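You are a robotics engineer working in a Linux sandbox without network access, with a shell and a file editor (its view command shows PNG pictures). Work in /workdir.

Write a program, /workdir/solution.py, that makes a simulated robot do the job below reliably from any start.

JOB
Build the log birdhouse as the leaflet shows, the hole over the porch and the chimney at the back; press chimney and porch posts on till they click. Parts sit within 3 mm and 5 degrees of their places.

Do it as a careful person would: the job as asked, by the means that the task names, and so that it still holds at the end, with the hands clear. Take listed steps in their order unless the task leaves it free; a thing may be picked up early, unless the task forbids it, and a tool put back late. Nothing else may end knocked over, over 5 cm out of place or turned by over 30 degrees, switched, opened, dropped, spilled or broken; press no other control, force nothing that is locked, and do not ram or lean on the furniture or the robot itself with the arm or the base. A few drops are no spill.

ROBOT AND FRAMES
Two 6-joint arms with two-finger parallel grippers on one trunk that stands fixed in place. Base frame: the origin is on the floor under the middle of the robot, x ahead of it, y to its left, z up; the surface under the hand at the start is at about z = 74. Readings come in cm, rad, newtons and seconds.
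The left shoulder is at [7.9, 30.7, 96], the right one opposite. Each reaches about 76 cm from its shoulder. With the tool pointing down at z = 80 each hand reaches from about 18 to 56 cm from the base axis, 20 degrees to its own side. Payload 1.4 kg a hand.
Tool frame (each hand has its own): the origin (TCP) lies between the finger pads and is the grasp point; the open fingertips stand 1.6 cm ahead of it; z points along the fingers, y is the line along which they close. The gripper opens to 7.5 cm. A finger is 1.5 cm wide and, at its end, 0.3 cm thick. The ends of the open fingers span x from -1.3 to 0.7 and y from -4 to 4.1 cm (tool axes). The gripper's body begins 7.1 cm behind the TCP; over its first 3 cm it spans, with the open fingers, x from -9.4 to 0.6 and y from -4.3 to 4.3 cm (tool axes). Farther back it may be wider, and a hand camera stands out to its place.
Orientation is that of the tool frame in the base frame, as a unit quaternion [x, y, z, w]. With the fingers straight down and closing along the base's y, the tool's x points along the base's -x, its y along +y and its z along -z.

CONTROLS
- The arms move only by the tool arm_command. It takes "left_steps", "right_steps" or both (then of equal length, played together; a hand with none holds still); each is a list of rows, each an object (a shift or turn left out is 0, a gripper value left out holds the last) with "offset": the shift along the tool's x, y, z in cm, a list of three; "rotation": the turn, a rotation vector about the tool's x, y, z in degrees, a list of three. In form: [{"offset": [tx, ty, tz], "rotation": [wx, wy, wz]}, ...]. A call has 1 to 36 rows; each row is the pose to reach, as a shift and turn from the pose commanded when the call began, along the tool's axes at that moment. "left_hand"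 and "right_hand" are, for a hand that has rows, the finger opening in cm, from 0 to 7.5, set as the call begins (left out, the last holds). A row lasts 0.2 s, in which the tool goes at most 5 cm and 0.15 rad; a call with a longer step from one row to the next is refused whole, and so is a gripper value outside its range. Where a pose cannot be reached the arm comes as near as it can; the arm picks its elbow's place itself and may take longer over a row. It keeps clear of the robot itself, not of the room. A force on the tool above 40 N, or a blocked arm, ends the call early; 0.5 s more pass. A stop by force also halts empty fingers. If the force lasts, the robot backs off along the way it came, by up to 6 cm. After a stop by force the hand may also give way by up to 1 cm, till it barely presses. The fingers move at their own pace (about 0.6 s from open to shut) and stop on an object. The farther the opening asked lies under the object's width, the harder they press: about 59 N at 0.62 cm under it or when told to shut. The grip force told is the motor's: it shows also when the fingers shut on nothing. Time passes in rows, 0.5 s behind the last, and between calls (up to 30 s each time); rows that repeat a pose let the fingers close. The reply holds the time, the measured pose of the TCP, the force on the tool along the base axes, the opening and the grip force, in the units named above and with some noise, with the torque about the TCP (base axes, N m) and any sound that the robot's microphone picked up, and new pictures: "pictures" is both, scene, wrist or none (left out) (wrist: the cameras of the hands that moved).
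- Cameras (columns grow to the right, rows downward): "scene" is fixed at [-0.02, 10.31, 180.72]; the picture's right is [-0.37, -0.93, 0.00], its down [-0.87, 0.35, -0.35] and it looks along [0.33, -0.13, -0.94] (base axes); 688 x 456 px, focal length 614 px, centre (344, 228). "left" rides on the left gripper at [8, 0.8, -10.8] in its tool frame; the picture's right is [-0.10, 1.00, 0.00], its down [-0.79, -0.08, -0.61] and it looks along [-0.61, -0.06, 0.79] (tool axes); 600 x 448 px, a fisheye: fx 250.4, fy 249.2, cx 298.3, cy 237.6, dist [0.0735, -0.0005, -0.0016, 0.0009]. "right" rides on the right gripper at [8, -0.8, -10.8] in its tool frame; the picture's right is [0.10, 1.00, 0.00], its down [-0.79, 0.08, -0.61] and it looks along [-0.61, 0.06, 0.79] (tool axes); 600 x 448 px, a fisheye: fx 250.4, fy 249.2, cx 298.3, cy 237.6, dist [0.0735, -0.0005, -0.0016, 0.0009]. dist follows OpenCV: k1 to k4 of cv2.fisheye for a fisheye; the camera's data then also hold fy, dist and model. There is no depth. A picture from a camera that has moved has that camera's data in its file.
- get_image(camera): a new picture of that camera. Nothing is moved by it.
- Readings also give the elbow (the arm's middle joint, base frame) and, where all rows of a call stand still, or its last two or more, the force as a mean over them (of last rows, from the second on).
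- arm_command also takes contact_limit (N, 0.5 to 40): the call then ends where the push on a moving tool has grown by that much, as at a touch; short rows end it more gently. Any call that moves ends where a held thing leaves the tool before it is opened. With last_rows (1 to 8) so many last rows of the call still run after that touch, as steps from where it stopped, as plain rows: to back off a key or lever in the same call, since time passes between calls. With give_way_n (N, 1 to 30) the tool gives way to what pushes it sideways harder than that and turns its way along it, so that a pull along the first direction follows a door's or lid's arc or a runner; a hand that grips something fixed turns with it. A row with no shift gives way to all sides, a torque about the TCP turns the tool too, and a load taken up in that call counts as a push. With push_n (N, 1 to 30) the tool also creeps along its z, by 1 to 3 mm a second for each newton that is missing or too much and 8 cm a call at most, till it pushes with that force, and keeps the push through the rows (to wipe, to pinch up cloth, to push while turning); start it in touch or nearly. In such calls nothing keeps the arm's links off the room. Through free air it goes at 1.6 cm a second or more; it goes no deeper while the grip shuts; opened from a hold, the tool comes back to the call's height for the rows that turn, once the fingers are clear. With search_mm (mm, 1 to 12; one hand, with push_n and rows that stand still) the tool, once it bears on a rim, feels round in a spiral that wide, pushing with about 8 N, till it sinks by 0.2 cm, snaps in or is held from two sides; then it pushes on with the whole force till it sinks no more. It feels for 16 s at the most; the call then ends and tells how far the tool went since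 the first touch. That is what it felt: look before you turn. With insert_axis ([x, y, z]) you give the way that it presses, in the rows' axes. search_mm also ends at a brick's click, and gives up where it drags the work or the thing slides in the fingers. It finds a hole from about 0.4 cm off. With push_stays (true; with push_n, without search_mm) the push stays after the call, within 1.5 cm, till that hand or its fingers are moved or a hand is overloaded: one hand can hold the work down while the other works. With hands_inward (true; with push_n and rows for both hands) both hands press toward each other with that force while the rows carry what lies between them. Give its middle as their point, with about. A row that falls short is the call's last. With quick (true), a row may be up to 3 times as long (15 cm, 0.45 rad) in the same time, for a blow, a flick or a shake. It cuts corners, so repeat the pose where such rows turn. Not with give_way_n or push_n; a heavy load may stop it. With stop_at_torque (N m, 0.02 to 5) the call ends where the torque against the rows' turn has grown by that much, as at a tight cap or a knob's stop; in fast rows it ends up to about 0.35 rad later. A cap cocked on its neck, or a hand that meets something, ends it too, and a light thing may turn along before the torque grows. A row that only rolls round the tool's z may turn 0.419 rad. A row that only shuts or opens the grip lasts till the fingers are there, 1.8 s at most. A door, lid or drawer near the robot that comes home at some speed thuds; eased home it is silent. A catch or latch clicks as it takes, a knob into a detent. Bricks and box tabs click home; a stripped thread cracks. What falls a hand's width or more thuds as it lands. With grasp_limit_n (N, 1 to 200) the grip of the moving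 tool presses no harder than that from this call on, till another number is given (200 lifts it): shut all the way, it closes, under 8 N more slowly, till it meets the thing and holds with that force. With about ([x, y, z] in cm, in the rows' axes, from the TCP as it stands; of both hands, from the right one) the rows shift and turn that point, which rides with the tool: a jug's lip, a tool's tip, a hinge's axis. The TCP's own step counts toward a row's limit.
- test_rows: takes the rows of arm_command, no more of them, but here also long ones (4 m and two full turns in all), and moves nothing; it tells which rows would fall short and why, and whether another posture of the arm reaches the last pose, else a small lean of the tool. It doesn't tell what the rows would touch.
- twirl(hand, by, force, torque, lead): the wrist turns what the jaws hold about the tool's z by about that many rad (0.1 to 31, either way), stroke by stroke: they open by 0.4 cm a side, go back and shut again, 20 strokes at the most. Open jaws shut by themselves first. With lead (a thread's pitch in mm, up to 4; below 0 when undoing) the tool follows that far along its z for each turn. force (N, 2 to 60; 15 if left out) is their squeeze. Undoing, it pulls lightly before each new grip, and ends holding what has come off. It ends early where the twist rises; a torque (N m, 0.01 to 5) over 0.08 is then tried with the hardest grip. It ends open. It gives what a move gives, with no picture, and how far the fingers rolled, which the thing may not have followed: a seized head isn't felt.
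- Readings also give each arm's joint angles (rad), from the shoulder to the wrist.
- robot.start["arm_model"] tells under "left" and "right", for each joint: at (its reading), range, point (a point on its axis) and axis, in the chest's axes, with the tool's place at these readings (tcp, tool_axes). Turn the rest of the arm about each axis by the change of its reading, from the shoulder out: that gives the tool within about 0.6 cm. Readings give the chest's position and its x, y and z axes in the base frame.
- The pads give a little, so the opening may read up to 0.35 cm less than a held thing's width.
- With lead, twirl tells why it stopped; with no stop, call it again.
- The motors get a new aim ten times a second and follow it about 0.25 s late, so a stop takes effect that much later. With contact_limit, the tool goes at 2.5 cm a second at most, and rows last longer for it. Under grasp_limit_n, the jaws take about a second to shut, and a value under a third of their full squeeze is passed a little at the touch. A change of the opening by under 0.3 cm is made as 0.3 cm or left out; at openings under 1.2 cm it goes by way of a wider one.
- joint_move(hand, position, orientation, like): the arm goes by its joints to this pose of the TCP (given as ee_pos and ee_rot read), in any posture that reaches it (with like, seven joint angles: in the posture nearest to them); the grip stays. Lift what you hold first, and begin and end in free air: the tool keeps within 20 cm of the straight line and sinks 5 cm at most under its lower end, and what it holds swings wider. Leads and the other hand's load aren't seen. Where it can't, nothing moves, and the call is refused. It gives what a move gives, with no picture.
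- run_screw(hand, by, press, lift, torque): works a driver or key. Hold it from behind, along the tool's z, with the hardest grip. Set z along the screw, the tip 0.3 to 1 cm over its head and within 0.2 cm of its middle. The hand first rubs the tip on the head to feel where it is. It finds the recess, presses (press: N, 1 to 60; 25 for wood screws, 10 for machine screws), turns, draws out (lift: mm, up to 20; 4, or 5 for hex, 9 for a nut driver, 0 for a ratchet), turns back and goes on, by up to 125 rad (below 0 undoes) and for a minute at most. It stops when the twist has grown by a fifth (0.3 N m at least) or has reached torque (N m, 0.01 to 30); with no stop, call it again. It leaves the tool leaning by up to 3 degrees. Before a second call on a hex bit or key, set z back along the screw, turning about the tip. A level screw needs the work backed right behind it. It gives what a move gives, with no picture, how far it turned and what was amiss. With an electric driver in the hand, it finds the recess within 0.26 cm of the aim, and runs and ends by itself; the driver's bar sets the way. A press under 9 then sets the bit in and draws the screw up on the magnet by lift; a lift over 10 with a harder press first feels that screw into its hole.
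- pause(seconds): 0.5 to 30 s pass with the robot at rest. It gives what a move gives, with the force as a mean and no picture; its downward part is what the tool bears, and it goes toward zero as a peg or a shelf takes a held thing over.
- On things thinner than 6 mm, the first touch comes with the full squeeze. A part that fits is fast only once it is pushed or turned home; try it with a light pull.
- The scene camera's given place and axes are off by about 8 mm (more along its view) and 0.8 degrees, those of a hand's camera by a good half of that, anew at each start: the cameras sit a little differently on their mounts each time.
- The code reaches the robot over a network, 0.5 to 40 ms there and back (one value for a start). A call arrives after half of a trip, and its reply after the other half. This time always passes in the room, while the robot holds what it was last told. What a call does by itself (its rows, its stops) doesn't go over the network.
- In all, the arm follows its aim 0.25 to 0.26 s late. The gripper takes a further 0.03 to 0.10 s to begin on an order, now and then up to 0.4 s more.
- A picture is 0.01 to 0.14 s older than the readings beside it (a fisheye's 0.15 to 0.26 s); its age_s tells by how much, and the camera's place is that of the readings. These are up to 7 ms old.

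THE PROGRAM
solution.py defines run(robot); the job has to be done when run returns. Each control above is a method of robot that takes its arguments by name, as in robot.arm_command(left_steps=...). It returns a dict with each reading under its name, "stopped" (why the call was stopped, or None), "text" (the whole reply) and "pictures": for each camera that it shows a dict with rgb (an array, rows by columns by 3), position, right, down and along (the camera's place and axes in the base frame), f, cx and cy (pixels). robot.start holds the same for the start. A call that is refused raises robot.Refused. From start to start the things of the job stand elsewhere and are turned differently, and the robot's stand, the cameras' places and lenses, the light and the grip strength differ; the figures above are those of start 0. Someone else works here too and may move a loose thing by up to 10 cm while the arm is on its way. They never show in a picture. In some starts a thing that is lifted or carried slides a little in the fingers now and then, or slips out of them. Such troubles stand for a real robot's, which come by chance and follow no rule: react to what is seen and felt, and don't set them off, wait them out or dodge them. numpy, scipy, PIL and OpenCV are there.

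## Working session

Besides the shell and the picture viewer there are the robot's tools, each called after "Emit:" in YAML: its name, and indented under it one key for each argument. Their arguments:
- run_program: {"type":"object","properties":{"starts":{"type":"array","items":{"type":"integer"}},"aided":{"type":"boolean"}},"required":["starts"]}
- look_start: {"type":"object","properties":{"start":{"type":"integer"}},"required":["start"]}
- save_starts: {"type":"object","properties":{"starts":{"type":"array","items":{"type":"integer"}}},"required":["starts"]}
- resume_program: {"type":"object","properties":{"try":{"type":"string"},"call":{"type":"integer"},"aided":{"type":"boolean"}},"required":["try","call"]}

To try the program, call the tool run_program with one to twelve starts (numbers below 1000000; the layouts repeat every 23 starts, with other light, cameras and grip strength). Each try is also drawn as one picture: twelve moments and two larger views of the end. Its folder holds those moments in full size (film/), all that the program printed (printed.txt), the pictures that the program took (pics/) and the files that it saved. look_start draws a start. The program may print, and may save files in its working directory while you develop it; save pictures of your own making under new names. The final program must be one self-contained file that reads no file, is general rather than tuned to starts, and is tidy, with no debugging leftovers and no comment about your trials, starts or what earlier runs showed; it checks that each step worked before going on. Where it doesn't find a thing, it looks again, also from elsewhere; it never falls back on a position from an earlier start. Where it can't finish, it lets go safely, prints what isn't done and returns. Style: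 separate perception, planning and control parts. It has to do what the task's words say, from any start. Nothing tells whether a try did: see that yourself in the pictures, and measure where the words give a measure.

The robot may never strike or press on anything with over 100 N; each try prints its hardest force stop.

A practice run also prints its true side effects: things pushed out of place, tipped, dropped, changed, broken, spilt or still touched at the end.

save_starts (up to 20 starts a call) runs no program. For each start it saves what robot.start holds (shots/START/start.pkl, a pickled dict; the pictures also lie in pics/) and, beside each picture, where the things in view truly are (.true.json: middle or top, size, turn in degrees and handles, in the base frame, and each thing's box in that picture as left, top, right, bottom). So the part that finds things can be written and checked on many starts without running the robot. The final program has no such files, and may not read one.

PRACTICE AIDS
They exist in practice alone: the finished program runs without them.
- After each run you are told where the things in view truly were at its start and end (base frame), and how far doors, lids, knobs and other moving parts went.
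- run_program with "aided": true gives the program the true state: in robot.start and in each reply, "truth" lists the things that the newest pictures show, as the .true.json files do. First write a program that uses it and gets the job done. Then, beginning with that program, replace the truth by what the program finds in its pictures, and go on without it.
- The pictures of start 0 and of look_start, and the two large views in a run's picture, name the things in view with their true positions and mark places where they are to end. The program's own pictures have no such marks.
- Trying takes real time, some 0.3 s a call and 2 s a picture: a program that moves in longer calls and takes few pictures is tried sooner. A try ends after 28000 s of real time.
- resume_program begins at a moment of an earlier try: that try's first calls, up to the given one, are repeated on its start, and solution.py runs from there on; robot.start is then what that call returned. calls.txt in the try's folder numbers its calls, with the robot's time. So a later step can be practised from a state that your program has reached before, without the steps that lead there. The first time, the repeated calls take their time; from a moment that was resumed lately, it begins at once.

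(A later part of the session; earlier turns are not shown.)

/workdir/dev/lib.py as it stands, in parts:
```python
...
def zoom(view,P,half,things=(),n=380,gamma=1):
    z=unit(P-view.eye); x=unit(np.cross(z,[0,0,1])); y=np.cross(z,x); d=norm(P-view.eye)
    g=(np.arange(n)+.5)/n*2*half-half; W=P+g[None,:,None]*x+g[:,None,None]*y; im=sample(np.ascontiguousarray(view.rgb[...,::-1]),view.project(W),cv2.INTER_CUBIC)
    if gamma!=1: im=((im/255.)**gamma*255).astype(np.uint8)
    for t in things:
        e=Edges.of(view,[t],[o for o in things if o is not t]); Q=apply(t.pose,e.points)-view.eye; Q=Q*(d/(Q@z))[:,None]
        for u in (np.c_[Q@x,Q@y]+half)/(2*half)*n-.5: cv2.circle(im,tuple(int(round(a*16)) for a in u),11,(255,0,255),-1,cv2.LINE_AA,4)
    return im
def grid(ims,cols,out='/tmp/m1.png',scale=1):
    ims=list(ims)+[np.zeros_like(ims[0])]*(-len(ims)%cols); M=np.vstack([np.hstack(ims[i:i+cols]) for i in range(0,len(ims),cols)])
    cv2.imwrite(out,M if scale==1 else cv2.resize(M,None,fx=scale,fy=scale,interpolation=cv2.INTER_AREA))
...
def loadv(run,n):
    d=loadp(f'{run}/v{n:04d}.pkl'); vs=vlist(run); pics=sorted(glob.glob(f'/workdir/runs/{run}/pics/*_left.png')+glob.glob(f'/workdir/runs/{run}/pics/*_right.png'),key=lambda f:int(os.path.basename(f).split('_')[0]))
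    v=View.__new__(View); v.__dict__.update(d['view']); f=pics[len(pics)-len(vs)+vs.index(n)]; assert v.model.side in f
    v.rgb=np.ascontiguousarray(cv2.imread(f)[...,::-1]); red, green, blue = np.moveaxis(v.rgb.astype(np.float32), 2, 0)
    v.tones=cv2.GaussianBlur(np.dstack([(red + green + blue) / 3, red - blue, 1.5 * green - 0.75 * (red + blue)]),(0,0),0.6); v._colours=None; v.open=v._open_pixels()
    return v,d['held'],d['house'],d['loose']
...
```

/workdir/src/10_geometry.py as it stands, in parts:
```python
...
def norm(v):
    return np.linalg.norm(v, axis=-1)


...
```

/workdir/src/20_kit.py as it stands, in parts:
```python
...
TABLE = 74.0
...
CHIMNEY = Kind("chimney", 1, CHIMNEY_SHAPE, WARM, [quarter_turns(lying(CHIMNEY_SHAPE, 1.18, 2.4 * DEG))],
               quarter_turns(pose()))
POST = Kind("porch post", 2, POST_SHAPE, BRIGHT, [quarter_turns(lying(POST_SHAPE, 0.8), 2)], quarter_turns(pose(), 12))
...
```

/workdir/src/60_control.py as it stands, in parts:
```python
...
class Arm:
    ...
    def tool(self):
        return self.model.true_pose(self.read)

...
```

```bash
cd /workdir && cat src/40_perception.py | sed -n 421,680p; cat dev/hooks.py; cat dev/lib.py 2>/dev/null | head -70; cat py
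```

```text
    def is_free(thing):
        return not any(overlap(thing, other) for other in found + list(known))

    for thing in known:
        chart.erase(thing)
    for kind in sorted(sought, key=lambda k: -k.shape.radius):
        for rests in (r for r in kind.rests if missing(kind)):
            for score, where in itertools.islice(chart.candidates(kind, rests[0]), sought[kind] + 6):
                if score < 0.2 or not missing(kind):
                    break
                thing = confirm(views, [Thing(kind, where @ rest) for rest in rests], found + list(known))
                thing.merit = thing.support + 0.5 * score
                if thing.support > 0.8 and score > 0.5 and is_free(thing):
                    found.append(thing)
                    chart.erase(thing)
                else:
                    doubtful.append(thing)
    doubtful.sort(key=lambda thing: -thing.merit)
    for thing in doubtful:
        if thing.support > 0.66 and missing(thing.kind) and is_free(thing):
            found.append(thing)
    doubtful = [thing for thing in doubtful if missing(thing.kind) and is_free(thing)]
    sure = [thing for thing in found if settle_details(views, thing, wanted, found + list(known))]
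    sure = [thing for thing in sure if sum(other.kind is thing.kind for other in sure) <= wanted[thing.kind]]
    return sure, [thing for thing in found if thing not in sure] + doubtful


def likely_places(ground, doubtful, wanted, known):
    """Where to look for parts that are wanted: at doubtful finds, and at unexplained patches of about their size."""
    areas = [np.prod(np.sort(kind.shape.high - kind.shape.low)[1:]) for kind in wanted]
    patches = [place for area, place in ground.blobs if 0.25 * min(areas) < area < 3 * max(areas)]
    places = [(2 * thing.support, thing.middle) for thing in doubtful if thing.support > 0.38]
    places += [(1.0, place) for place in patches]
    middles = np.array([thing.middle for thing in known])
    places.sort(key=lambda lead: norm(middles - lead[1]).min() / 25 - lead[0])
    return [place for _, place in places if abs(place[Y]) < 58 and place[X] < 76]


def settle_details(views, thing, wanted, others):
    """Tells which gable it is and which way round the roof stands; False if the views leave that open."""
    others = [other for other in others if other is not thing]
    if thing.kind in GABLES:
        kinds = [kind for kind in GABLES if wanted[kind]]
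        if len(kinds) > 1:
            hole = entrance_evidence(views, thing, others)
            if hole is None:
                return False
            kinds = [FRONT_GABLE if hole > 0.4 else BACK_GABLE]
        thing.kind, thing.shape = kinds[0], kinds[0].shape
    elif thing.kind is ROOF:
        peg = peg_evidence(views, thing, others)
        thing.pose = thing.pose @ HALF_TURN if peg < 0 else thing.pose
        return abs(peg) > 0.15
    return True


def peg_evidence(views, roof, others):
    """How much brighter the place of the roof's light peg looks than the same place at the other end."""
    ends = np.array([[(0, end * CHIMNEY_Y + y, RIDGE + 0.6) for y in (-0.15, 0, 0.15)] for end in (1, -1)])
    contrasts = []
    for view in best_views(views, roof, others, 6):
        points = apply(Fit([view], [roof], others, NEARBY, FINE).pose, ends.reshape(-1, 3))
        if view.shows(points).all():
            here, there = sample(view.tones, view.project(points).reshape(2, 3, 2))[..., 0].mean(1)
            contrasts.append(np.log((here + 10) / (there + 10)))
    return np.mean(contrasts) if contrasts else 0.0


def entrance_evidence(views, gable, others):
    """How much of an entrance hole's rim the views confirm on a gable; None if none shows its face."""
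    trial, scores = Thing(FRONT_GABLE, gable.pose), []
    for view in views:
        if abs(unit(view.eye - gable.middle) @ gable.pose[:3, Y]) > 0.35 and norm(view.eye - gable.middle) < 50:
            fit = Fit([view], [trial], others, NEARBY, FINE)
            for edges in fit.edges if fit.support > 0.4 else ():
                on_rim = norm(edges.points[:, [X, Z]] - (0, 2.8)) < 1.5
                if on_rim.sum() > 18:
                    scores.append(edges.agreement(fit.relative(edges))[on_rim].mean())
    return np.median(scores) if scores else None


def fit_part(views, thing, others, spread, reaches=COARSE[1:]):
    """Fits a part. A log is also tried one notch's edge farther along, where it looks much the same."""
    best = Fit(views, [thing], others, spread, reaches, restarts=3)
    if thing.kind in LOGS and best.support < 0.93:
        shifted = [Fit(views, [thing.at(best.pose @ shift(x))], others, spread) for x in (1.1, -1.1)]
        best = max([best] + shifted, key=lambda fit: fit.support)
    return best


def support_for(views, thing, others):
    """How well the views confirm a thing, when each camera may be a little off."""
    fits = [Fit([view], [thing], others, NEARBY * 1.3, MEDIUM, restarts=6) for view in views]
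    return sum(fit.support * fit.count for fit in fits) / (sum(fit.count for fit in fits) + 1)


def other_length(views, log, others):
    """The log of the other length, flush with this one at one end, if the views show rather that; else None."""
    kind = next(kind for kind in LOGS if kind.colour == log.kind.colour and kind is not log.kind)
    extra = LONG_SHAPE.high[X] - SHORT_SHAPE.high[X]
    fit = max((Fit(views, [Thing(kind, log.pose @ shift(x))], others) for x in (extra, -extra)),
              key=lambda fit: fit.support)
    rival = Thing(kind, level(Thing(kind, fit.pose)))
    return rival if fit.support > 0.5 and support_for(views, rival, others) > support_for(views, log, others) else None


def confirm(views, guesses, others):
    """Fits each guess at one thing on the table and returns the best, with its support.

    A tall thing hides the table behind it, so it may stand nearer than it seemed.
    """
    chosen, height = best_views(views, guesses[0], others, 3), guesses[0].middle[Z] - TABLE
    nearer = unit(sum((view.eye - guesses[0].middle) * (1, 1, 0) for view in chosen) + np.zeros(3))
    spread, fits = ON_TABLE * np.r_[0.7, 0.7, 1, 1, 1, 0.7], []
    for step in np.arange(0, 0.7 * height, 1.3):
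        if not fits or max(fit.support for fit in fits) < 0.66:
            fits += [fit_part(chosen, guess.at(pose(p=step * nearer) @ guess.pose), others, spread) for guess in guesses]
    best = max(fits, key=lambda fit: fit.support)
    thing = guesses[0].at(level(guesses[0].at(best.pose)))
    thing.support = best.support if colour_share(chosen, thing, others) > 0.4 else 0
    if 0.4 < thing.support < 0.8 and thing.shape.radius > 5:
        thing.support = max(thing.support, support_for(chosen, thing, others) - 0.05)
    if thing.kind in LOGS and 0.5 < thing.support < 0.92 and other_length(chosen, thing, others):
        thing.support = 0
    return thing


def register(view, things):
    """Corrects a view's camera pose, from scratch, by the known things; tells whether that worked."""
    view.wobble = np.zeros(6)
    view.place()
    near = sorted((t for t in things if view.shows(t.middle[None])[0]), key=lambda t: norm(t.middle - view.eye))[:7]
    if len(near) < 2:
        return False
    fit = Fit([view], near, [t for t in things if t not in near], NEARBY * 2, COARSE[1:], restarts=6)
    if fit.support > 0.6:
        view.wobble = to_twist(inverse(view.camera) @ near[0].pose @ inverse(fit.pose) @ view.camera)
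        view.place()
    return fit.support > 0.6


def has_gone(view, thing, others):
    """Whether a view clearly shows bare table where a thing was."""
    probes = apply(thing.pose, thing.kind.hull.points)
    probes = probes + 0.3 * (probes.mean(0) - probes)
    shown = probes[view.shows(probes)]
    shown = shown[~view.hidden(shown, others)]
    if norm(thing.middle - view.eye) > 35 or len(shown) < 0.6 * len(probes):
        return False
    return sample(view.colours, view.project(shown)[None])[0, :, SOLID].mean() < 0.3


def sight_part(view, thing, others):
    """Fits a loose part in a close view. A small part may also lie the other way round."""
    spread, guesses = NEARBY * (2, 2, 0.8, 1, 1, 4), [thing]
    if thing.kind in (CHIMNEY, POST):
        about_middle = pose(p=thing.middle)
        guesses.append(thing.at(about_middle @ HALF_TURN @ inverse(about_middle) @ thing.pose))
    return max((fit_part([view], guess, others, spread, COARSE) for guess in guesses), key=lambda fit: fit.support)


def sight_held(view, held):
    """Fits the part in the hand; unless it is plainly where it was, also as if it had slid."""
    pads, body = view.tool @ shift(z=0.8), [held.at(view.tool @ held.pose)]
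    best = Fit([view], body, (), IN_HAND, MEDIUM, pads, restarts=24, enough=0.88)
    if best.support < 0.76:
        slid = Fit([view], body, (), SLID, (20, 14) + COARSE, pads, restarts=60)
        slid = Fit([view], [held.at(slid.pose)], (), IN_HAND, MEDIUM, pads, restarts=24, enough=0.88)
        best = slid if slid.support > best.support + 0.03 else best
    return best


def sight_house(view, house, others):
    return Fit([view], house, others, NEARBY * (2, 2, 0.6, 0.6, 0.6, 1.5), (20, 14) + COARSE, restarts=24)


def sight_closely(view, thing, others):
    """The pose of one part of a body that has been fitted as a whole; its parts have a little play."""
    fit = Fit([view], [thing], others, PLAY, FINE, frame=pose(p=thing.middle))
    return fit.pose if fit.support > 0.5 else thing.pose


def misfit(thing, goal):
    """How far a thing's farthest end is from where it should be, sideways and upward."""
    half = (thing.shape.high - thing.shape.low) / 2
    reach = half * (half == half.max())
    ends = thing.shape.middle + np.array([reach, -reach]) * 0.7
    offsets = apply(thing.pose, ends) - apply(goal, ends)
    return norm(offsets[:, :2]).max(), offsets[:, Z].max()


def lock_on_floor(view, near, turns):
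    """A sure fit of the floor near a pose in a view whose camera may be some degrees off, or None."""
    def fit(start):
        plate = Thing(FLOOR, start)
        plate.shape = FLOOR.hull
        spread = FREE * (3, 3, 3, 0.7, 0.7, 1)
        start = Fit([view], [plate], spread=spread, reaches=(36, 28, 20, 14, 9, 6), finder=Outline).pose
        start = Fit([view], [Thing(FLOOR, start)], spread=FREE, reaches=COARSE[1:4]).pose
        return Fit([view], [Thing(FLOOR, start)], spread=FREE, restarts=6)

    def starts():
        yield from (near @ rest for rest in turns)
        chart = Map([view], (), near[:2, 3] - 18, near[:2, 3] + 18, heights=(PLATE - 0.3,))
        where = next(chart.candidates(FLOOR, pose()))[1]
        where = min((where @ rest for rest in FLOOR.rests[0]), key=lambda start: gap(start, near)[1])
        yield from (where @ rest for rest in turns)

    return next((f for f in map(fit, starts()) if f.support > 0.72 and f.count > 250), None)


def refind_house(view, house, others):
    """A sure fit of the house in a view, when it may have been shifted and turned a good way; or None."""
    near = house[0].pose
    chart = Map([view], others, near[:2, 3] - 22, near[:2, 3] + 22, heights=(PLATE - 0.3,))
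    where = next(chart.candidates(FLOOR, pose()))[1]
    where = min((where @ rest for rest in FLOOR.rests[0]), key=lambda start: gap(start, near)[1])
    nearer = unit((view.eye - where[:3, 3]) * (1, 1, 0))
    for start in [near] + [pose(p=step * nearer) @ where for step in (0, 1.5, 3)]:
        body = [thing.at(start @ inverse(near) @ thing.pose) for thing in house]
        fit = Fit([view], body, others, ON_TABLE * (2, 2, 2, 2, 2, 1), (20, 14) + COARSE, restarts=12)
        if fit.support > 0.62:
            return fit
    return None


def measure_mount(model, views):
    """Finds the camera's true mount from the fingers; returns the information on it."""
    prior = np.diag(model.SPREAD[model.MOUNT] ** -2)
    fingers = [Edges(view, *finger_edges(view.opening)) for view in views]
    for reach in (14, 10) + COARSE + FINE:
        stiffness, pull = prior, -prior @ model.errors[model.MOUNT]
        for edges in fingers:
            mount = edges.view.given_mount @ model.mount_error()
            edges.search(inverse(mount), reach)
            matrix, vector = edges.equations(inverse(mount), 0.5 * reach)
            carry = adjoint(mount)
            stiffness, pull = stiffness + carry.T @ matrix @ carry, pull - carry.T @ vector
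        model.errors[model.MOUNT] += np.linalg.solve(stiffness, pull)
    return stiffness


class Calibration:
    """Fits the arms' errors and the poses of things on the table to what many views show."""

    def __init__(self, models, mount_information):
        self.models, self.size = list(models), len(ArmModel.SPREAD)
        self.expected = [model.errors.copy() for model in self.models]
        self.priors = [np.diag(ArmModel.SPREAD ** -2) for _ in self.models]
        for prior, information in zip(self.priors, mount_information):
            prior[ArmModel.MOUNT, ArmModel.MOUNT] = information
        self.sightings = []

    def run(self, views):
        """Calibrates on the floor, then on the logs too. Returns the floor, or None if the views disagree."""
        floor = self.start_on_floor(views)
        if floor is None:
            return None
        things = [floor] + find_parts(views, Counter({kind: kind.count for kind in LOGS}), [floor])[0]


# ---------------- development hooks (not part of the final program) ----------------
import pickle, time, traceback, os, sys
np.set_printoptions(precision=2, suppress=True, linewidth=200)
_LOG = open('log.txt', 'w'); _S = dict(calls=0, t=0.0, views=0, truth={})
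def _log(*a): print(f"[{_S['calls']} {_S['t']:.0f}s]", *a, file=_LOG, flush=True)
_SHARED = {k.name: k for k in PARTS + [FLOOR]}; _SHARED.update({k.name + '.shape': k.shape for k in PARTS + [FLOOR]}); _SHARED.update({f'seat{i}': s for i, s in enumerate(SEATS)})
class _P(pickle.Pickler):
    def persistent_id(self, o):
        if isinstance(o, _Robot): return 'robot'
        if isinstance(o, (Kind, Shape, Seat)): return next((n for n, v in _SHARED.items() if v is o), None)
class _U(pickle.Unpickler):
    def find_class(self, m, n): return globals()[n] if n in globals() and not m.startswith('numpy') else super().find_class(m, n)
    def persistent_load(self, n): return _S.get('robot') if n == 'robot' else _SHARED[n]
def _dump(o, name):
    import types; m = sys.modules.setdefault(__name__, types.ModuleType(__name__)); m.__dict__.update({k: v for k, v in globals().items() if isinstance(v, type)})
    with open(name, 'wb') as f: _P(f).dump(o)
class _Robot:
    def __init__(self, r): self.r, self.start, self.Refused = r, r.start, r.Refused
    def __getattr__(self, name):
        def call(**k):
            _S['calls'] += 1
            out = getattr(self.r, name)(**k); _S['t'] = out.get('t', _S['t'])
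            if name == 'get_image' and out.get('truth'): _S['truth'] = out['truth']; pickle.dump(out['truth'], open(f"t{_S['calls']:04d}.pkl", 'wb'))
            if name == 'arm_command':
                side = 'left' if 'left_steps' in k else 'right'
                extra = [l for l in out['text'].split('\n') if not l.startswith(('left_', 'right_', 'left joints', 'right joints', 't:', 'chest', 'time'))]
                if _S.get('pressing'): _log('     F', out[side + '_ft_force'], read_pose(out, side)[:3, 3])
                opts = {a: b for a, b in k.items() if not a.endswith('_steps')}
                if out['stopped'] or opts or extra: _log('   cmd', side, len(k[side + '_steps']), opts, 'w', out[side + '_width'], 'F', out[side + '_ft_force'], out['stopped'] or '', ' | '.join(extra)[:400])
            return out
        return call
def _wrap(cls, name, before=None, after=None):
    f = getattr(cls, name)
    def g(self, *a, **k):
        if before: before(self, *a, **k)
        r = f(self, *a, **k)
        if after: after(self, r, *a, **k)
        return r
    setattr(cls, name, g)
def _wrapf(name, after):
    f = globals()[name]
    def g(*a, **k):
        t = time.process_time(); r = f(*a, **k); after(r, time.process_time() - t, *a, **k); return r
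    globals()[name] = g
def _tw(A, B): return np.r_[B[:3, 3] - A[:3, 3], Rotation.from_matrix(B[:3, :3] @ A[:3, :3].T).as_rotvec() / DEG]
def _look(arm, v):
    _S['views'] += 1; b = _S.get('b'); s = {k: x for k, x in v.__dict__.items() if k not in ('tones', '_colours', 'rgb', 'open')}
    _dump(dict(view=s, held=arm.held, house=b.house, loose=b.loose), f"v{_S['calls']:04d}.pkl"); _log('   look', arm.side, v.tool[:3, 3])
_wrap(Arm, 'look', after=_look)
def _moved(arm, r, tool, *a, **k):
    if not _S.get('in'): _log('     glide miss', _tw(tool, arm.tool), 'F', arm.reply[arm.side + '_ft_force'])
_wrap(Arm, 'glide', after=_moved)
def _s0(arm, *a): _S['in'] = _S['calls']
def _s1(arm, r, tool, *a): n = _S['calls'] - _S.pop('in'); _log('     settle', n, _tw(tool, arm.tool))
_wrap(Arm, 'settle', _s0, _s1)
_wrapf('sight_part', lambda f, t, v, th, o: _log(f'   part {th.kind.name} sup {f.support:.2f}/{f.count}', _tw(th.pose, f.pose), f'{t:.1f}s'))
_wrapf('sight_held', lambda f, t, v, h: _log(f'   held sup {f.support:.2f}/{f.count}', to_twist(inverse(v.tool) @ f.pose @ inverse(h.pose)) * np.r_[1, 1, 1, [1 / DEG] * 3], f'{t:.1f}s'))
_wrapf('sight_house', lambda f, t, v, h, *a: _log(f'   house sup {f.support:.2f}/{f.count}', _tw(h[0].pose, f.pose), f'{t:.1f}s')) if 'sight_house' in globals() else 0
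_wrapf('find_parts', lambda r, t, v, w, k: _log('  find', len(v), 'views', {k.name: n for k, n in w.items()} if len(w) < 4 else len(w), 'found', len(r[0]), 'doubt', [(x.kind.name, x.middle[:2].round().tolist(), round(float(x.support), 2)) for x in r[1][:3]], f'{t:.1f}s'))
_wrapf('choose_site', lambda r, t, m, room, h, s: _log('  site', h[0].pose[:2, 3], round(heading(h[0].pose) / DEG), '->', r and (r[0][:2, 3], round(heading(r[0]) / DEG), [x.kind.name for x in r[1]]), f'{t:.1f}s'))
def _hold(h): return f"{h.model.side} {h.thing.middle[:2].round(1)} pitch {np.degrees(np.arcsin(-h.tool[2, 0])):.0f} w{h.width:.1f}/{h.opening:.1f} c{h.cost:.1f}"
_wrap(Builder, 'pick', lambda b, t, h: _log(' pick', t.kind.name, _hold(h)))
_wrap(Builder, 'set_down', lambda b, a, h: _log(' set_down', _hold(h)))
_wrap(Builder, 'insert', lambda b, a, s, h: _log(' insert', SEATS.index(s), _hold(h)))
_wrap(Builder, 'look_at', lambda b, p, *a, **k: _log(' look_at', p, a))
_wrap(Builder, 'slide_floor', lambda b, s: _log(' slide'))
_wrap(Builder, 'note', lambda b, s, f, *a: _log(f'   SEAT {SEATS.index(s)} sup {f.support:.2f}/{f.count}', np.array(a), _tw(s.on(b.floor.pose).pose, f.pose)))
_wrapf('misfit', lambda r, t, *a: _log('   misfit', np.array(r)))
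_wrap(Arm, 'press_down', lambda a, p, f: _log('   press', f, a.tool[:3, 3]), lambda a, r, p, f: _log('   pressed', a.clicked, a.tool[:3, 3]))
_wrap(Arm, 'sway_down', after=lambda a, r, t, *x: _log('     sway', x, _tw(t, a.tool), 'F', a.reply[a.side + '_ft_force']))
_wrap(Builder, 'line_up', lambda b, a, s, p, t, n: n and _log('   probe', n))
def _ckpt(b):
    _log('STEP', 20 - len(b.todo)); _dump((b, _S['calls']), f"ck{_S['calls']:04d}.pkl")
_wrap(Builder, 'step', _ckpt)
_init = Trouble.__init__
def _trouble(self, *a): Exception.__init__(self, *a); _log('TROUBLE', type(self).__name__, *a)
Trouble.__init__ = _trouble
_binit = Builder.__init__
def _builder(self, robot):
    if RESUME:
        b, _S['calls'] = _U(open(RESUME, 'rb')).load(); self.__dict__.update(b.__dict__); _fresh(self)
    else: _binit(self, robot)
    _S['b'] = self
Builder.__init__ = _builder
def _fresh(b):
    for a in b.arms.values(): a.__dict__.setdefault('clicked', False)
    for k, v in dict(surveys=0, faults={}).items(): b.__dict__.setdefault(k, v)
_bear = Builder.get_bearings
Builder.get_bearings = lambda self: None if RESUME else _bear(self)
_run = run
def run(robot):
    _S['robot'] = _Robot(robot)
    try: _run(_S['robot'])
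    except Exception:
        _log(traceback.format_exc()); print(traceback.format_exc()[-300:])
    b = _S['b']; _log('END todo', len(b.todo)); print('todo', len(b.todo), 'calls', _S['calls'], 'cpu', round(time.process_time()))
import glob,os,pickle,sys,time
for _f in sorted(glob.glob('/workdir/src/[0-9]*.py')): exec(compile(open(_f).read(),_f,'exec'),globals())
np.set_printoptions(precision=2,suppress=True,linewidth=170)
def draw(view,things,sc=2,col=(255,0,255),crop=None):
    im=cv2.resize(view.rgb[...,::-1],None,fx=sc,fy=sc,interpolation=cv2.INTER_CUBIC)
    for t in things:
        e=Edges.of(view,[t],[o for o in things if o is not t])
        for u in view.project(apply(t.pose,e.points)): cv2.circle(im,tuple(int(round(x*16)) for x in (u+.5)*sc-.5),10,col,-1,cv2.LINE_AA,4)
    return im
def zoom(view,P,half,things=(),n=380,gamma=1):
    z=unit(P-view.eye); x=unit(np.cross(z,[0,0,1])); y=np.cross(z,x); d=norm(P-view.eye)
    g=(np.arange(n)+.5)/n*2*half-half; W=P+g[None,:,None]*x+g[:,None,None]*y; im=sample(np.ascontiguousarray(view.rgb[...,::-1]),view.project(W),cv2.INTER_CUBIC)
    if gamma!=1: im=((im/255.)**gamma*255).astype(np.uint8)
    for t in things:
        e=Edges.of(view,[t],[o for o in things if o is not t]); Q=apply(t.pose,e.points)-view.eye; Q=Q*(d/(Q@z))[:,None]
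        for u in (np.c_[Q@x,Q@y]+half)/(2*half)*n-.5: cv2.circle(im,tuple(int(round(a*16)) for a in u),11,(255,0,255),-1,cv2.LINE_AA,4)
    return im
def grid(ims,cols,out='/tmp/m1.png',scale=1):
    ims=list(ims)+[np.zeros_like(ims[0])]*(-len(ims)%cols); M=np.vstack([np.hstack(ims[i:i+cols]) for i in range(0,len(ims),cols)])
    cv2.imwrite(out,M if scale==1 else cv2.resize(M,None,fx=scale,fy=scale,interpolation=cv2.INTER_AREA))
def yaw_of(M): return np.degrees(np.arctan2(M[1,0],M[0,0]))
def topview(things,bg=None,sc=4,extra=(),text=''):
    lo=np.array([12,-64]); im=np.full((68*sc,124*sc,3),60,np.uint8) if bg is None else cv2.resize(bg,(124*sc,68*sc))[::-1,::-1].copy()
    def px(P): return np.c_[(60-P[:,1])*sc,(80-P[:,0])*sc].round().astype(np.int32)
    for t,f in [(t,1) for t in things]+[(t,0) for t in extra]:
        c={GREEN:(80,200,80),BRIGHT:(255,255,255)}.get(t.kind.colour,(80,80,220) if t.kind is CHIMNEY else (120,180,230))
        h=cv2.convexHull(px(apply(t.pose,t.shape.corners)))
        cv2.fillConvexPoly(im,h,c) if f else cv2.polylines(im,[h],True,(255,0,255),1)
        if t.kind is FLOOR:
            for u in px(apply(t.pose,np.array([(*p,0) for p in PORCH_PEGS]))): cv2.circle(im,tuple(int(x) for x in u),3,(0,0,0) if f else (255,0,255),-1)
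    cv2.putText(im,text,(3,68*sc-5),0,.5,(0,255,255),1)
    return im
RUNS={int(r.split('start')[1]):r for r in ['010_start%d'%k for k in(0,1,2,3,5,10,13,20)]+['011_start%d'%k for k in(4,6,7,8,9,11,12,14)]}
_SHARED = {k.name: k for k in PARTS + [FLOOR]}; _SHARED.update({k.name + '.shape': k.shape for k in PARTS + [FLOOR]}); _SHARED.update({f'seat{i}': s for i, s in enumerate(SEATS)})
class _U(pickle.Unpickler):
    def find_class(self, m, n): return globals()[n] if n in globals() and not m.startswith('numpy') else super().find_class(m, n)
    def persistent_load(self, n): return None if n == 'robot' else _SHARED[n]
def loadp(p): return _U(open('/workdir/runs/'+p,'rb')).load()
def vlist(run): return sorted(int(os.path.basename(f)[1:5]) for f in glob.glob(f'/workdir/runs/{run}/v[0-9]*.pkl'))
def loadv(run,n):
    d=loadp(f'{run}/v{n:04d}.pkl'); vs=vlist(run); pics=sorted(glob.glob(f'/workdir/runs/{run}/pics/*_left.png')+glob.glob(f'/workdir/runs/{run}/pics/*_right.png'),key=lambda f:int(os.path.basename(f).split('_')[0]))
    v=View.__new__(View); v.__dict__.update(d['view']); f=pics[len(pics)-len(vs)+vs.index(n)]; assert v.model.side in f
    v.rgb=np.ascontiguousarray(cv2.imread(f)[...,::-1]); red, green, blue = np.moveaxis(v.rgb.astype(np.float32), 2, 0)
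    v.tones=cv2.GaussianBlur(np.dstack([(red + green + blue) / 3, red - blue, 1.5 * green - 0.75 * (red + blue)]),(0,0),0.6); v._colours=None; v.open=v._open_pixels()
    return v,d['held'],d['house'],d['loose']
def drawfit(fit,sc=2,extra=()):
    e=fit.edges[0]; view=e.view
    im=cv2.resize(view.rgb[...,::-1],None,fx=sc,fy=sc,interpolation=cv2.INTER_CUBIC)
    for f in (fit,*extra):
        e=f.edges[0]; e.search(f.relative(e),2); a=e.agreement(f.relative(e))
        for u,g in zip(view.project(apply(f.pose,e.points)),a): cv2.circle(im,tuple(int(round(x*16)) for x in (u+.5)*sc-.5),16,(255,255,0) if g>.5 else (255,0,255),-1,cv2.LINE_AA,4)
    return im
def renew(house):
    f=house[0].at(level(house[0])); return [f]+[s.on(f.pose) for s in SEATS[:len(house)-1]]
#!/bin/bash
cd /workdir/dev; export OMP_NUM_THREADS=1 OPENBLAS_NUM_THREADS=1; PYTHONPATH=/workdir/dev:$PYTHONPATH exec python3 "$@"
```

```bash
cd /workdir && grep -vE "glide miss|cmd|settle" runs/023_start5/log.txt | sed -n '22,200p' | cut -c1-200
```

```text
[68 66s]    look right [ 29.92 -26.1   92.03]
[71 68s]    look right [ 41.01 -39.97  94.98]
[74 71s]    look right [ 40.97 -37.08  95.93]
[74 71s]   find 22 views 4 found 14 doubt [] 11.3s
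[74 71s]   find 22 views 9 found 20 doubt [] 13.6s
[74 71s] STEP 0
[74 71s]   site [47.94 -7.12] -82 -> (array([44., -8.]), -58, ['long plain log', 'porch post']) 16.8s
[74 71s]  pick porch post left [28.2  0.5] pitch 20 w1.6/3.3 c0.5
[79 111s]    look left [28.37  0.71 79.43]
[79 111s]    part porch post sup 0.90/109 [-0.16 -0.16  0.1  -0.03  0.03 -0.45] 0.0s
[84 118s]  set_down left [28.1 11.5] pitch 20 w1.6/3.3 c0.4
[87 120s]    look left [28.05 11.66 79.34]
[92 126s]    look left [28.08 11.74 79.22]
[92 126s]    part porch post sup 0.89/109 [-0.19  0.14  0.12 -0.06  0.01 -0.07] 0.0s
[92 126s]  slide
[95 130s]    look left [ 46.26 -12.04  87.86]
[95 130s]    house sup 0.84/359 [-0.24 -0.04  0.07  0.21  0.18 -0.3 ] 0.0s
[103 144s]    look left [ 44.47 -13.31  87.66]
[103 144s]    house sup 0.39/367 [ 0.5   0.08  0.02  0.09 -0.03 -5.2 ] 0.3s
[103 144s] TROUBLE HouseMoved the house does not look as expected
[105 146s] STEP 0
[105 146s]  look_at [44.09 -8.06 77.  ] (30,)
[110 157s]    look right [35.75 -6.78 92.19]
[113 160s]    look right [ 43.84 -13.03  93.73]
[113 160s] STEP 0
[113 160s]   site [46.24 -7.82] -78 -> (array([38., -8.]), 126, ['porch post']) 13.8s
[113 160s]  pick porch post right [28.  11.6] pitch 49 w1.6/3.3 c0.2
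[116 178s]    look right [28.05 10.31 79.17]
[116 178s]    part porch post sup 0.74/102 [  -0.28    4.49   -0.16   -0.     -0.14 -179.35] 0.0s
[116 178s] TROUBLE Changed the porch post lies otherwise than planned for
[118 182s] STEP 0
[118 182s]   site [46.24 -7.82] -78 -> (array([38., -8.]), 126, ['porch post']) 14.0s
[118 182s]  pick porch post left [27.7 11.3] pitch -30 w1.6/3.3 c0.3
[123 207s]    look left [27.66 10.78 79.43]
[123 207s]    part porch post sup 0.91/105 [  0.16  -4.58   0.15   0.01  -0.08 179.35] 0.0s
[123 207s] TROUBLE Changed the porch post lies otherwise than planned for
[125 210s] STEP 0
[125 210s]   site [46.24 -7.82] -78 -> (array([38., -8.]), 126, ['porch post']) 13.9s
[125 210s]  pick porch post right [27.8 11.5] pitch 49 w1.6/3.3 c0.2
[130 236s]    look right [27.93 10.17 79.13]
[130 236s]    part porch post sup 0.76/102 [  -0.12    4.46   -0.11   -0.     -0.2  -179.45] 0.1s
[130 236s] TROUBLE Changed the porch post lies otherwise than planned for
[132 239s] STEP 0
[132 239s]   site [46.24 -7.82] -78 -> (array([38., -8.]), 126, ['porch post']) 14.0s
[132 239s]  pick porch post left [27.7 11.2] pitch -30 w1.6/3.3 c0.3
[137 264s]    look left [27.71 10.65 79.41]
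[137 264s]    part porch post sup 0.85/105 [  0.11  -4.44   0.12   0.01  -0.06 179.43] 0.0s
[137 264s] TROUBLE Changed the porch post lies otherwise than planned for
[139 268s] STEP 0
[139 268s]   site [46.24 -7.82] -78 -> (array([38., -8.]), 126, ['porch post']) 13.5s
[139 268s]  pick porch post right [27.8 11.6] pitch 49 w1.6/3.3 c0.2
[144 292s]    look right [27.85 10.19 79.1 ]
[144 292s]    part porch post sup 0.79/113 [-0.08  0.16 -0.03  0.02 -0.01  0.36] 0.1s
[149 299s]  set_down right [30.6 26.5] pitch 49 w1.6/3.3 c0.1
[152 302s]    look right [29.97 25.26 79.16]
[157 308s]    look right [29.98 25.31 78.92]
[157 308s]    part porch post sup 0.63/102 [   2.6     3.62    0.04    0.01   -0.01 -179.5 ] 0.1s
[157 308s]  slide
[160 312s]    look right [43.49 -3.2  87.71]
[160 312s]    house sup 0.90/494 [ 0.1  -0.12  0.11  0.08  0.   -0.26] 0.0s
[170 341s]    look right [ 42.63 -11.29  87.54]
[170 341s]    house sup 0.21/411 [-0.68 -0.04 -0.05 -0.    0.01  0.05] 0.3s
[170 341s] TROUBLE HouseMoved the house does not look as expected
[172 344s] STEP 0
[172 344s]  look_at [38.18 -7.88 77.  ] (30,)
[175 351s]    look right [29.72 -7.31 92.1 ]
[178 353s]    look right [38.11 -8.54 94.34]
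[178 353s]  look_at [38.18 -7.88 77.  ] (36,)
[181 357s]    look right [27.64 -8.48 97.6 ]
[184 360s]    look right [ 38.71 -16.14  98.72]
[184 360s] TROUBLE Trouble the house is not found again
[186 364s] STEP 0
[186 364s]  look_at [38.18 -7.88 77.  ] (30,)
[189 366s]    look right [29.72 -7.42 92.15]
[192 368s]    look right [38.17 -8.53 94.42]
[192 368s]  look_at [38.18 -7.88 77.  ] (36,)
[195 372s]    look right [27.69 -8.39 97.61]
[198 375s]    look right [ 38.65 -16.1   98.72]
[198 375s] TROUBLE Trouble the house is not found again
[202 384s] END todo 20
```

View /workdir/runs/023_start5/film.png

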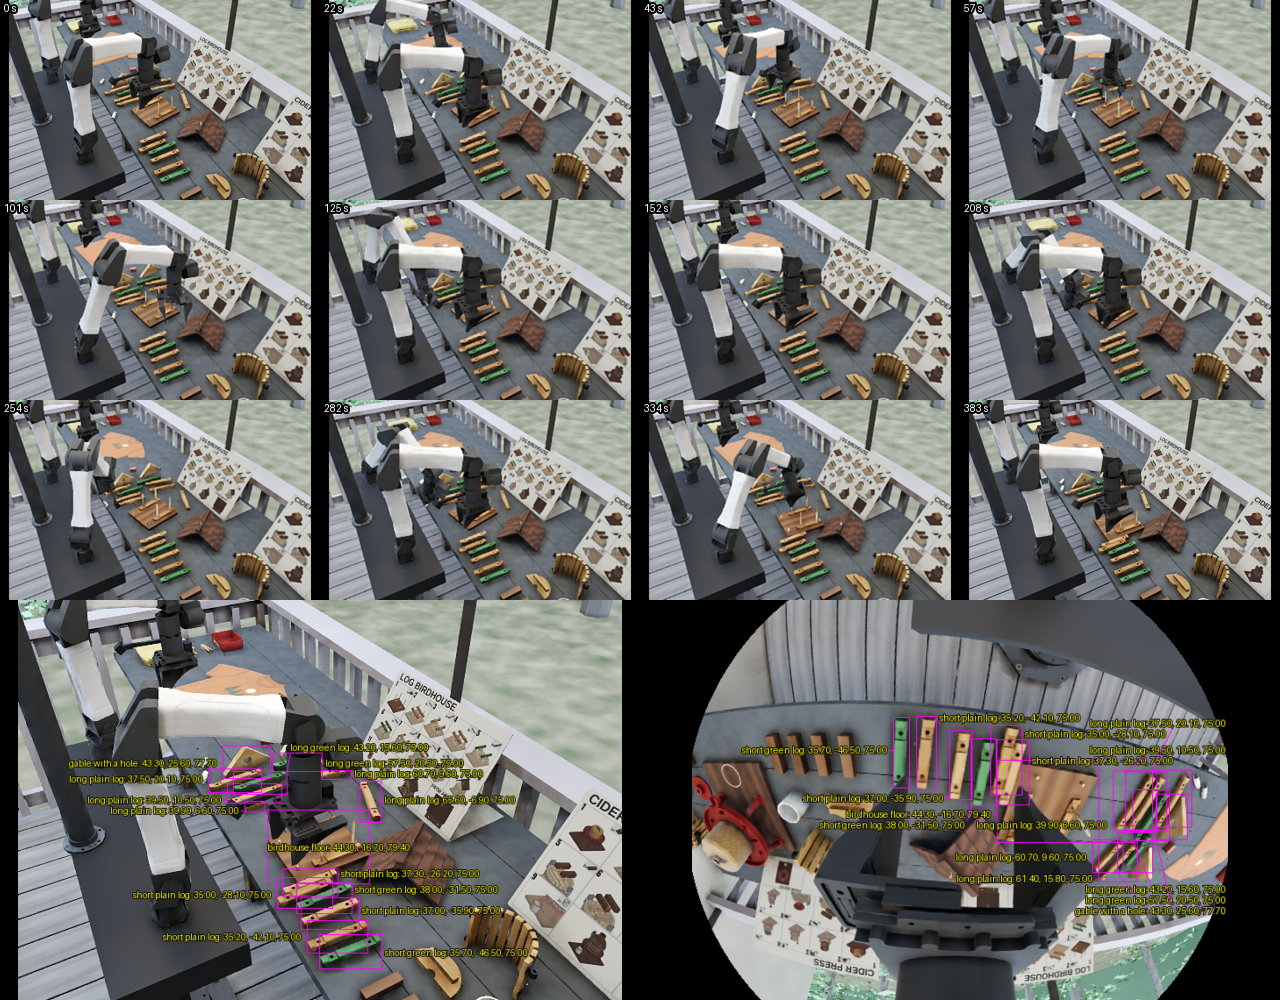

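```bash
cd /workdir && for s in 1 2 3 4 6; do echo == $s; grep -E "site|slide|house sup|TROUBLE|pick|insert" runs/023_start$s/log.txt | sed '/insert/,$d' | cut -c1-170; done; sed -n 1,200p src/30_robot.py | sed -n '120,181p'
```

```text
== 1
[74 72s]   site [51.64 -2.37] -96 -> (array([44., -4.]), -72, ['long plain log']) 8.2s
[74 72s]  pick long plain log left [35.1  0.7] pitch 15 w2.0/3.7 c0.3
[92 134s]  slide
[97 143s]    house sup 0.87/334 [-0.16 -0.01  0.03 -0.14  0.12  0.15] 0.0s
[105 159s]    house sup 0.84/360 [-0.32  0.04  0.03 -0.13  0.17 -3.31] 0.0s
[105 159s]   site [43.96 -3.88] -76 -> (array([43.96, -3.88]), -76, []) 7.4s
[105 159s]  pick long plain log left [56.7 22.8] pitch 30 w2.0/3.7 c0.1
== 2
[74 73s]   site [ 45.66 -12.96] -90 -> (array([ 42., -12.]), -78, ['long plain log', 'long plain log']) 28.0s
[74 73s]  pick long plain log left [28.9 -0.8] pitch 20 w2.0/3.7 c0.2
[92 128s]  pick long plain log right [22.3 -1. ] pitch 15 w2.0/3.7 c0.2
[95 135s] TROUBLE Trouble the right hand has no clear way
[95 135s]   site [ 45.66 -12.96] -90 -> (array([ 42., -12.]), -78, ['long plain log', 'long plain log']) 22.2s
[95 135s]  pick long plain log left [22.3 -1. ] pitch 15 w2.0/3.7 c0.2
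[111 183s]  pick long plain log right [ 25.6 -18.6] pitch -0 w2.0/3.7 c0.3
[129 207s]  slide
[132 213s]    house sup 0.88/498 [-0.13 -0.15  0.11 -0.01  0.06 -0.14] 0.0s
[140 226s]    house sup 0.88/507 [ 0.22  0.16  0.17 -0.07  0.08 -3.23] 0.0s
[140 226s]   site [ 42.71 -11.84] -83 -> (array([ 42.71, -11.84]), -83, []) 8.5s
[140 226s]  pick long plain log right [27.9 -1.1] pitch 15 w2.0/3.7 c0.1
== 3
[74 74s]   site [ 50.56 -14.31] -82 -> (array([ 44., -14.]), -82, ['long plain log']) 13.4s
[74 74s]  pick long plain log left [ 27.5 -11. ] pitch 15 w2.0/3.7 c0.2
[92 133s]  slide
[97 141s]    house sup 0.89/396 [-0.16  0.03  0.02 -0.13  0.15  0.18] 0.0s
[105 154s]    house sup 0.87/378 [-0.08 -0.11  0.04 -0.18  0.17 -0.06] 0.0s
[105 154s]   site [ 44.33 -14.13] -83 -> (array([ 44.33, -14.13]), -83, []) 8.4s
[105 154s]  pick long plain log right [31.4  3.3] pitch 15 w2.0/3.7 c0.2
== 4
[74 74s]   site [52.91  1.6 ] -102 -> (array([46.,  0.]), -66, []) 8.0s
[74 74s]  slide
[79 113s]    house sup 0.83/464 [-0.33 -0.06  0.02  0.14  0.4  -0.34] 0.0s
[88 131s]    house sup 0.55/472 [-0.18  0.48 -0.22  0.27  0.09 -4.24] 0.4s
[88 131s]   site [46.07  0.53] -70 -> (array([46.07,  0.53]), -70, []) 7.8s
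[88 131s]  pick long plain log left [57.  24.8] pitch 25 w2.0/3.7 c0.1
== 6
[74 74s]   site [53.37  8.45] -98 -> (array([50.,  8.]), -62, []) 8.0s
[74 74s]  slide
[79 113s]    house sup 0.89/536 [-0.33 -0.01 -0.03  0.2   0.33 -0.19] 0.0s
[87 128s]    house sup 0.27/528 [ 0.18 -0.01 -0.03  0.19  0.06  1.36] 0.4s
[87 128s] TROUBLE HouseMoved the house does not look as expected
[95 140s]   site [52.68  7.28] -90 -> (array([52.,  6.]), -42, []) 7.5s
[95 140s]  slide
[98 151s]    house sup 0.87/438 [-0.06  0.22  0.07  0.18  0.32 -0.01] 0.0s
[106 168s]    house sup 0.32/437 [ 0.46 -0.14 -0.01  0.23  0.06 -1.58] 0.3s
[106 168s] TROUBLE HouseMoved the house does not look as expected
[114 178s]   site [54.11  6.39] -64 -> (array([52.,  4.]), -40, []) 7.5s
[114 178s]  slide
[117 190s]    house sup 0.88/433 [-0.2   0.18  0.01  0.22  0.32 -0.06] 0.0s
[125 203s]    house sup 0.36/441 [ 0.74  0.09 -0.29  0.19  0.21 -3.24] 0.4s
[125 203s] TROUBLE HouseMoved the house does not look as expected
[133 213s]   site [53.68  4.48] -57 -> (array([50.,  2.]), -45, []) 7.6s
[133 213s]  slide
[136 226s]    house sup 0.87/430 [-0.22  0.27  0.04  0.22  0.29 -0.02] 0.0s
[144 239s]    house sup 0.80/432 [ 0.96  0.36  0.19  0.1   0.07 -9.2 ] 0.3s
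[144 239s]   site [51.01  2.53] -55 -> (array([51.01,  2.53]), -55, ['long plain log']) 7.9s
[144 239s]  pick long plain log left [34.8 12.3] pitch 10 w2.0/3.7 c0.2
[160 272s]  pick long plain log left [56.4 31.7] pitch 30 w2.0/3.7 c0.1
    axes = np.array([picture["right"], picture["down"], picture["along"]]).T
    return pose(Rotation.from_matrix(axes).as_matrix(), picture["position"])


# Finger outlines as (x, distance outward from the pad, z) in the tool frame.
FINGER_BACK = np.array([(0.57, 0.24, 1.6), (0.585, 0.755, -1.31), (0.61, 2.27, -5.0), (0.62, 2.35, -7.1)])
FINGER_SLANT = np.array([(-0.37, 0.0, 1.6), (-2.32, 0.035, -0.6), (-6.38, 0.35, -5.0), (-8.3, 0.5, -7.1)])
FINGER_END = np.array([(0.57, 0.0, 1.41), (0.57, 0.24, 1.41)])
PALM = block(-9.4, 0.7, -4.4, 4.4, -10.1, -6.3)


def finger_section(z):
    """Near x, far x and thickness of a finger at a depth z."""
    def along(outline, column):
        return np.interp(-z, -outline[:, Z], outline[:, column])
    return along(FINGER_BACK, X), along(FINGER_SLANT, X), along(FINGER_BACK, Y)


def on_fingers(points, opening):
    """Points of one finger, put on both."""
    points = np.array(points, float) + (0, opening / 2, 0)
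    return points, points * (1, -1, 1)


def hand_pieces(opening):
    """Convex pieces of the hand as its own camera sees it."""
    pieces = [PALM, turned([(3.4, -18), (3.4, -10)], (-4.4, 0))]
    for depths in zip(FINGER_BACK[:-1, Z], FINGER_BACK[1:, Z]):
        sections = [(z, *finger_section(z)) for z in depths]
        corners = [(x, out, z) for z, near, far, thick in sections for x in (near, far) for out in (0, thick)]
        pieces += on_fingers(corners, opening)
    return pieces


def finger_edges(opening):
    """Sample points and directions of the finger edges that stand out against the room."""
    lines = [(*FINGER_BACK[0:2], 8), (*FINGER_BACK[1:3], 12), (*FINGER_SLANT[0:2], 6), (*FINGER_END, 2),
             (FINGER_SLANT[1], FINGER_SLANT[1:3].mean(0), 7)]
    points = np.vstack([a + np.outer((np.arange(n) + 0.7) / (n + 0.4), b - a) for a, b, n in lines])
    tangents = np.vstack([np.tile((b - a) / (2 * n), (n, 1)) for a, b, n in lines])
    return np.vstack(on_fingers(points, opening)), np.vstack(on_fingers(tangents, 0))


def hand_balls(opening, camera):
    """Balls (x, y, z, radius) that fill the hand; camera is its pose in the tool frame."""
    balls, z = [], 1.48
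    while z > -6.5:
        near, far, thick = finger_section(z)
        radius, step = thick / 2, max(0.4, 0.6 * thick)
        for x in np.linspace(near - radius, far + radius, int((near - far) / step) + 1):
            balls += [(*centre, radius) for centre in on_fingers((x, radius, z), opening)]
        z -= step
    balls += [(x, y, -7.6, 1.0) for x in np.linspace(-8.5, -0.3, 8) for y in np.linspace(-3.5, 3.5, 7)]
    balls += [(-9.1, y, -6.6, 0.5) for y in np.linspace(-4.1, 4.1, 9)]
    balls += [(x, y, -6.9, 0.5) for x in (-7.6, -2.5, 0.3) for y in (-4.1, 4.1)]
    balls += [(x, y, -9.6, 1.8) for x in np.linspace(-7.8, -1.0, 4) for y in (-2.7, 0, 2.7)]
    balls += [(-4.4, 0, z, radius) for z, radius in ((-12.5, 4.0), (-15, 4.2), (-17.5, 4.5))]
    balls += [(x, camera[Y, 3], -11.5, 1.1) for x in (1.5, 3, 4.5, 6)]
    balls += [(*apply(camera, np.array([0, 0, depth])), 1.9) for depth in (-0.8, -2.2)]
    return np.array(balls)
```

```bash
cd /workdir && for a in "1 725 760" "6 768 800" "2 645 662" "3 677 700" "4 673 714"; do set -- $a; echo == $1; awk -F'[][ ]' -v a=$2 -v b=$3 '$2>=a && $2<=b' runs/023_start$1/log.txt | grep -vE "glide miss|settle|STEP|look (left|right)|cmd" | cut -c1-150; done
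```

```text
== 1
[728 1096s]    part porch post sup 0.78/115 [-0.12  0.01  0.14 -0.02 -0.    0.29] 0.0s
[733 1103s]  set_down left [ 37.9 -23.5] pitch 49 w2.4/4.1 c0.2
[742 1128s]    part porch post sup 0.32/114 [-0.04 -0.06  0.02 -0.01 -0.    9.24] 0.0s
[742 1128s] TROUBLE Lost the porch post did not stay where it was put
[744 1132s]  look_at [ 37.93 -23.5   74.8 ] (22,)
[752 1144s]   find 2 views {'porch post': 1} found 1 doubt [] 0.6s
[752 1144s]  pick porch post right [ 38.1 -23.2] pitch -35 w1.6/3.3 c0.5
[755 1149s]    part porch post sup 0.88/110 [ 0.09 -0.12  0.19 -0.06 -0.04  0.06] 0.0s
[760 1156s]  insert 19 right [35.4 -0.4] pitch 55 w1.6/3.3 c0.2
== 6
[771 1172s]    part porch post sup 0.83/102 [-0.18  0.1   0.35  0.16  0.04  1.11] 0.0s
[776 1180s]  set_down left [ 33.4 -16. ] pitch 49 w2.4/4.1 c0.1
[785 1204s]    part porch post sup 0.29/102 [-0.2  -0.42  0.11  0.    0.    2.76] 0.0s
[785 1204s] TROUBLE Lost the porch post did not stay where it was put
[787 1208s]  look_at [ 33.36 -16.    74.8 ] (22,)
[795 1220s]   find 2 views {'porch post': 1} found 1 doubt [] 0.3s
[795 1220s]  pick porch post right [ 33.9 -16.6] pitch -35 w1.6/3.3 c0.4
[798 1226s]    part porch post sup 0.88/109 [-0.02  0.2   0.18  0.07 -0.    0.02] 0.0s
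== 2
[649 1000s]    part chimney sup 0.83/181 [  -2.78   -2.34   -0.01   -0.01   -0.07 -179.2 ] 0.0s
[649 1000s] TROUBLE Changed the chimney lies otherwise than planned for
[651 1003s]  pick chimney left [56.5 27.1] pitch 46 w2.5/4.2 c0.3
[654 1005s]    part chimney sup 0.85/179 [-0.03  0.03  0.07 -0.12  0.1   0.37] 0.0s
[659 1012s]  set_down left [ 30.5 -23.5] pitch 46 w2.5/4.2 c0.1
== 3
[681 985s]    part chimney sup 0.74/133 [   0.95   -3.64    0.33   -0.1     0.25 -179.49] 0.0s
[681 985s] TROUBLE Changed the chimney lies otherwise than planned for
[683 988s]  pick chimney left [35.6 32.1] pitch -28 w2.5/4.2 c0.5
[684 988s] TROUBLE Trouble the left hand has no clear way
[686 990s]  pick chimney left [35.6 32.1] pitch -28 w2.5/4.2 c2.5
[687 990s] TROUBLE Trouble the left hand has no clear way
[689 992s]  pick chimney left [35.6 32.1] pitch -28 w2.5/4.2 c4.5
[690 992s] TROUBLE Trouble the left hand has no clear way
[692 995s]  pick chimney left [35.6 32.1] pitch 18 w2.5/4.2 c0.5
[695 999s]    part chimney sup 0.89/183 [ -0.89   3.68   0.17  -0.1    0.42 179.73] 0.0s
[695 999s] TROUBLE Changed the chimney lies otherwise than planned for
[697 1002s]  pick chimney left [35.7 32.2] pitch -28 w2.5/4.2 c0.4
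[700 1005s]    part chimney sup 0.76/110 [-0.09 -0.13  0.27 -0.06  0.03 -0.73] 0.0s
== 4
[677 1042s]    part porch post sup 0.79/109 [-0.41 -0.26  0.18  0.08  0.02 -0.08] 0.0s
[682 1049s]  set_down left [37.3 36.5] pitch 14 w4.8/6.5 c0.1
[690 1060s]    part porch post sup 0.93/106 [0.04 0.11 0.32 0.1  0.   0.15] 0.0s
[690 1060s]  pick porch post left [37.4 36.6] pitch -35 w1.6/3.3 c0.4
[693 1065s]    part porch post sup 0.89/105 [-0.07  0.08  0.26  0.08 -0.01  0.17] 0.0s
[698 1072s]  insert 19 left [36.4  2.9] pitch 55 w1.6/3.3 c0.3
[701 1084s]    probe 0.2
[702 1084s]    held sup 0.78/53 [-0.13  0.02 -0.04 -0.13  3.79  0.19] 0.3s
[702 1084s]    house sup 0.57/1019 [0.14 0.21 0.01 0.18 0.23 0.07] 0.5s
[705 1088s]    held sup 0.72/54 [ 0.05 -0.01 -0.06  0.03 -0.19 -0.02] 0.3s
[705 1088s]    house sup 0.61/1011 [ 0.01 -0.06  0.04  0.19  0.15  0.02] 0.5s
[709 1092s]    held sup 0.68/57 [-0.16 -0.   -0.15 -0.07 10.13  0.15] 0.4s
[709 1092s]    house sup 0.66/884 [0.09 0.08 0.01 0.22 0.22 0.22] 0.5s
[709 1092s]    misfit [0.3  0.52]
[710 1096s]    probe 0.55
[711 1096s]    held sup 0.68/57 [ 0.01 -0.02 -0.06  0.04 -0.08 -0.07] 0.3s
[711 1096s]    house sup 0.62/1044 [-0.23  0.01  0.06  0.17  0.17 -0.4 ] 0.5s
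[711 1096s] TROUBLE Trouble the porch post has slid too far in the hand
[714 1099s]    held sup 0.72/57 [ 0.01  0.03 -0.02 -0.04 -0.05  0.13] 0.3s
[714 1099s] TROUBLE Trouble there is no place to put down the porch post
```

```bash
cd /workdir && cat > /tmp/t.py <<'E'
from lib import *
ims=[]
for run,n,kind in [('023_start5',116,POST),('023_start5',123,POST),('023_start5',157,POST),('023_start1',742,POST),('023_start6',785,POST),('023_start2',649,CHIMNEY),('023_start3',681,CHIMNEY),('023_start3',695,CHIMNEY)]:
    v,held,house,loose=loadv(run,n)
    P=v.tool[:3,3].copy(); P[2]=TABLE+.8
    t=[x for x in loose if x.kind is kind and norm(x.middle-P)<4]
    ims.append(zoom(v,t[0].middle if t else P,4.5,t,n=320))
grid(ims,4)
E
./py /tmp/t.py
```

```text
(no output)
```

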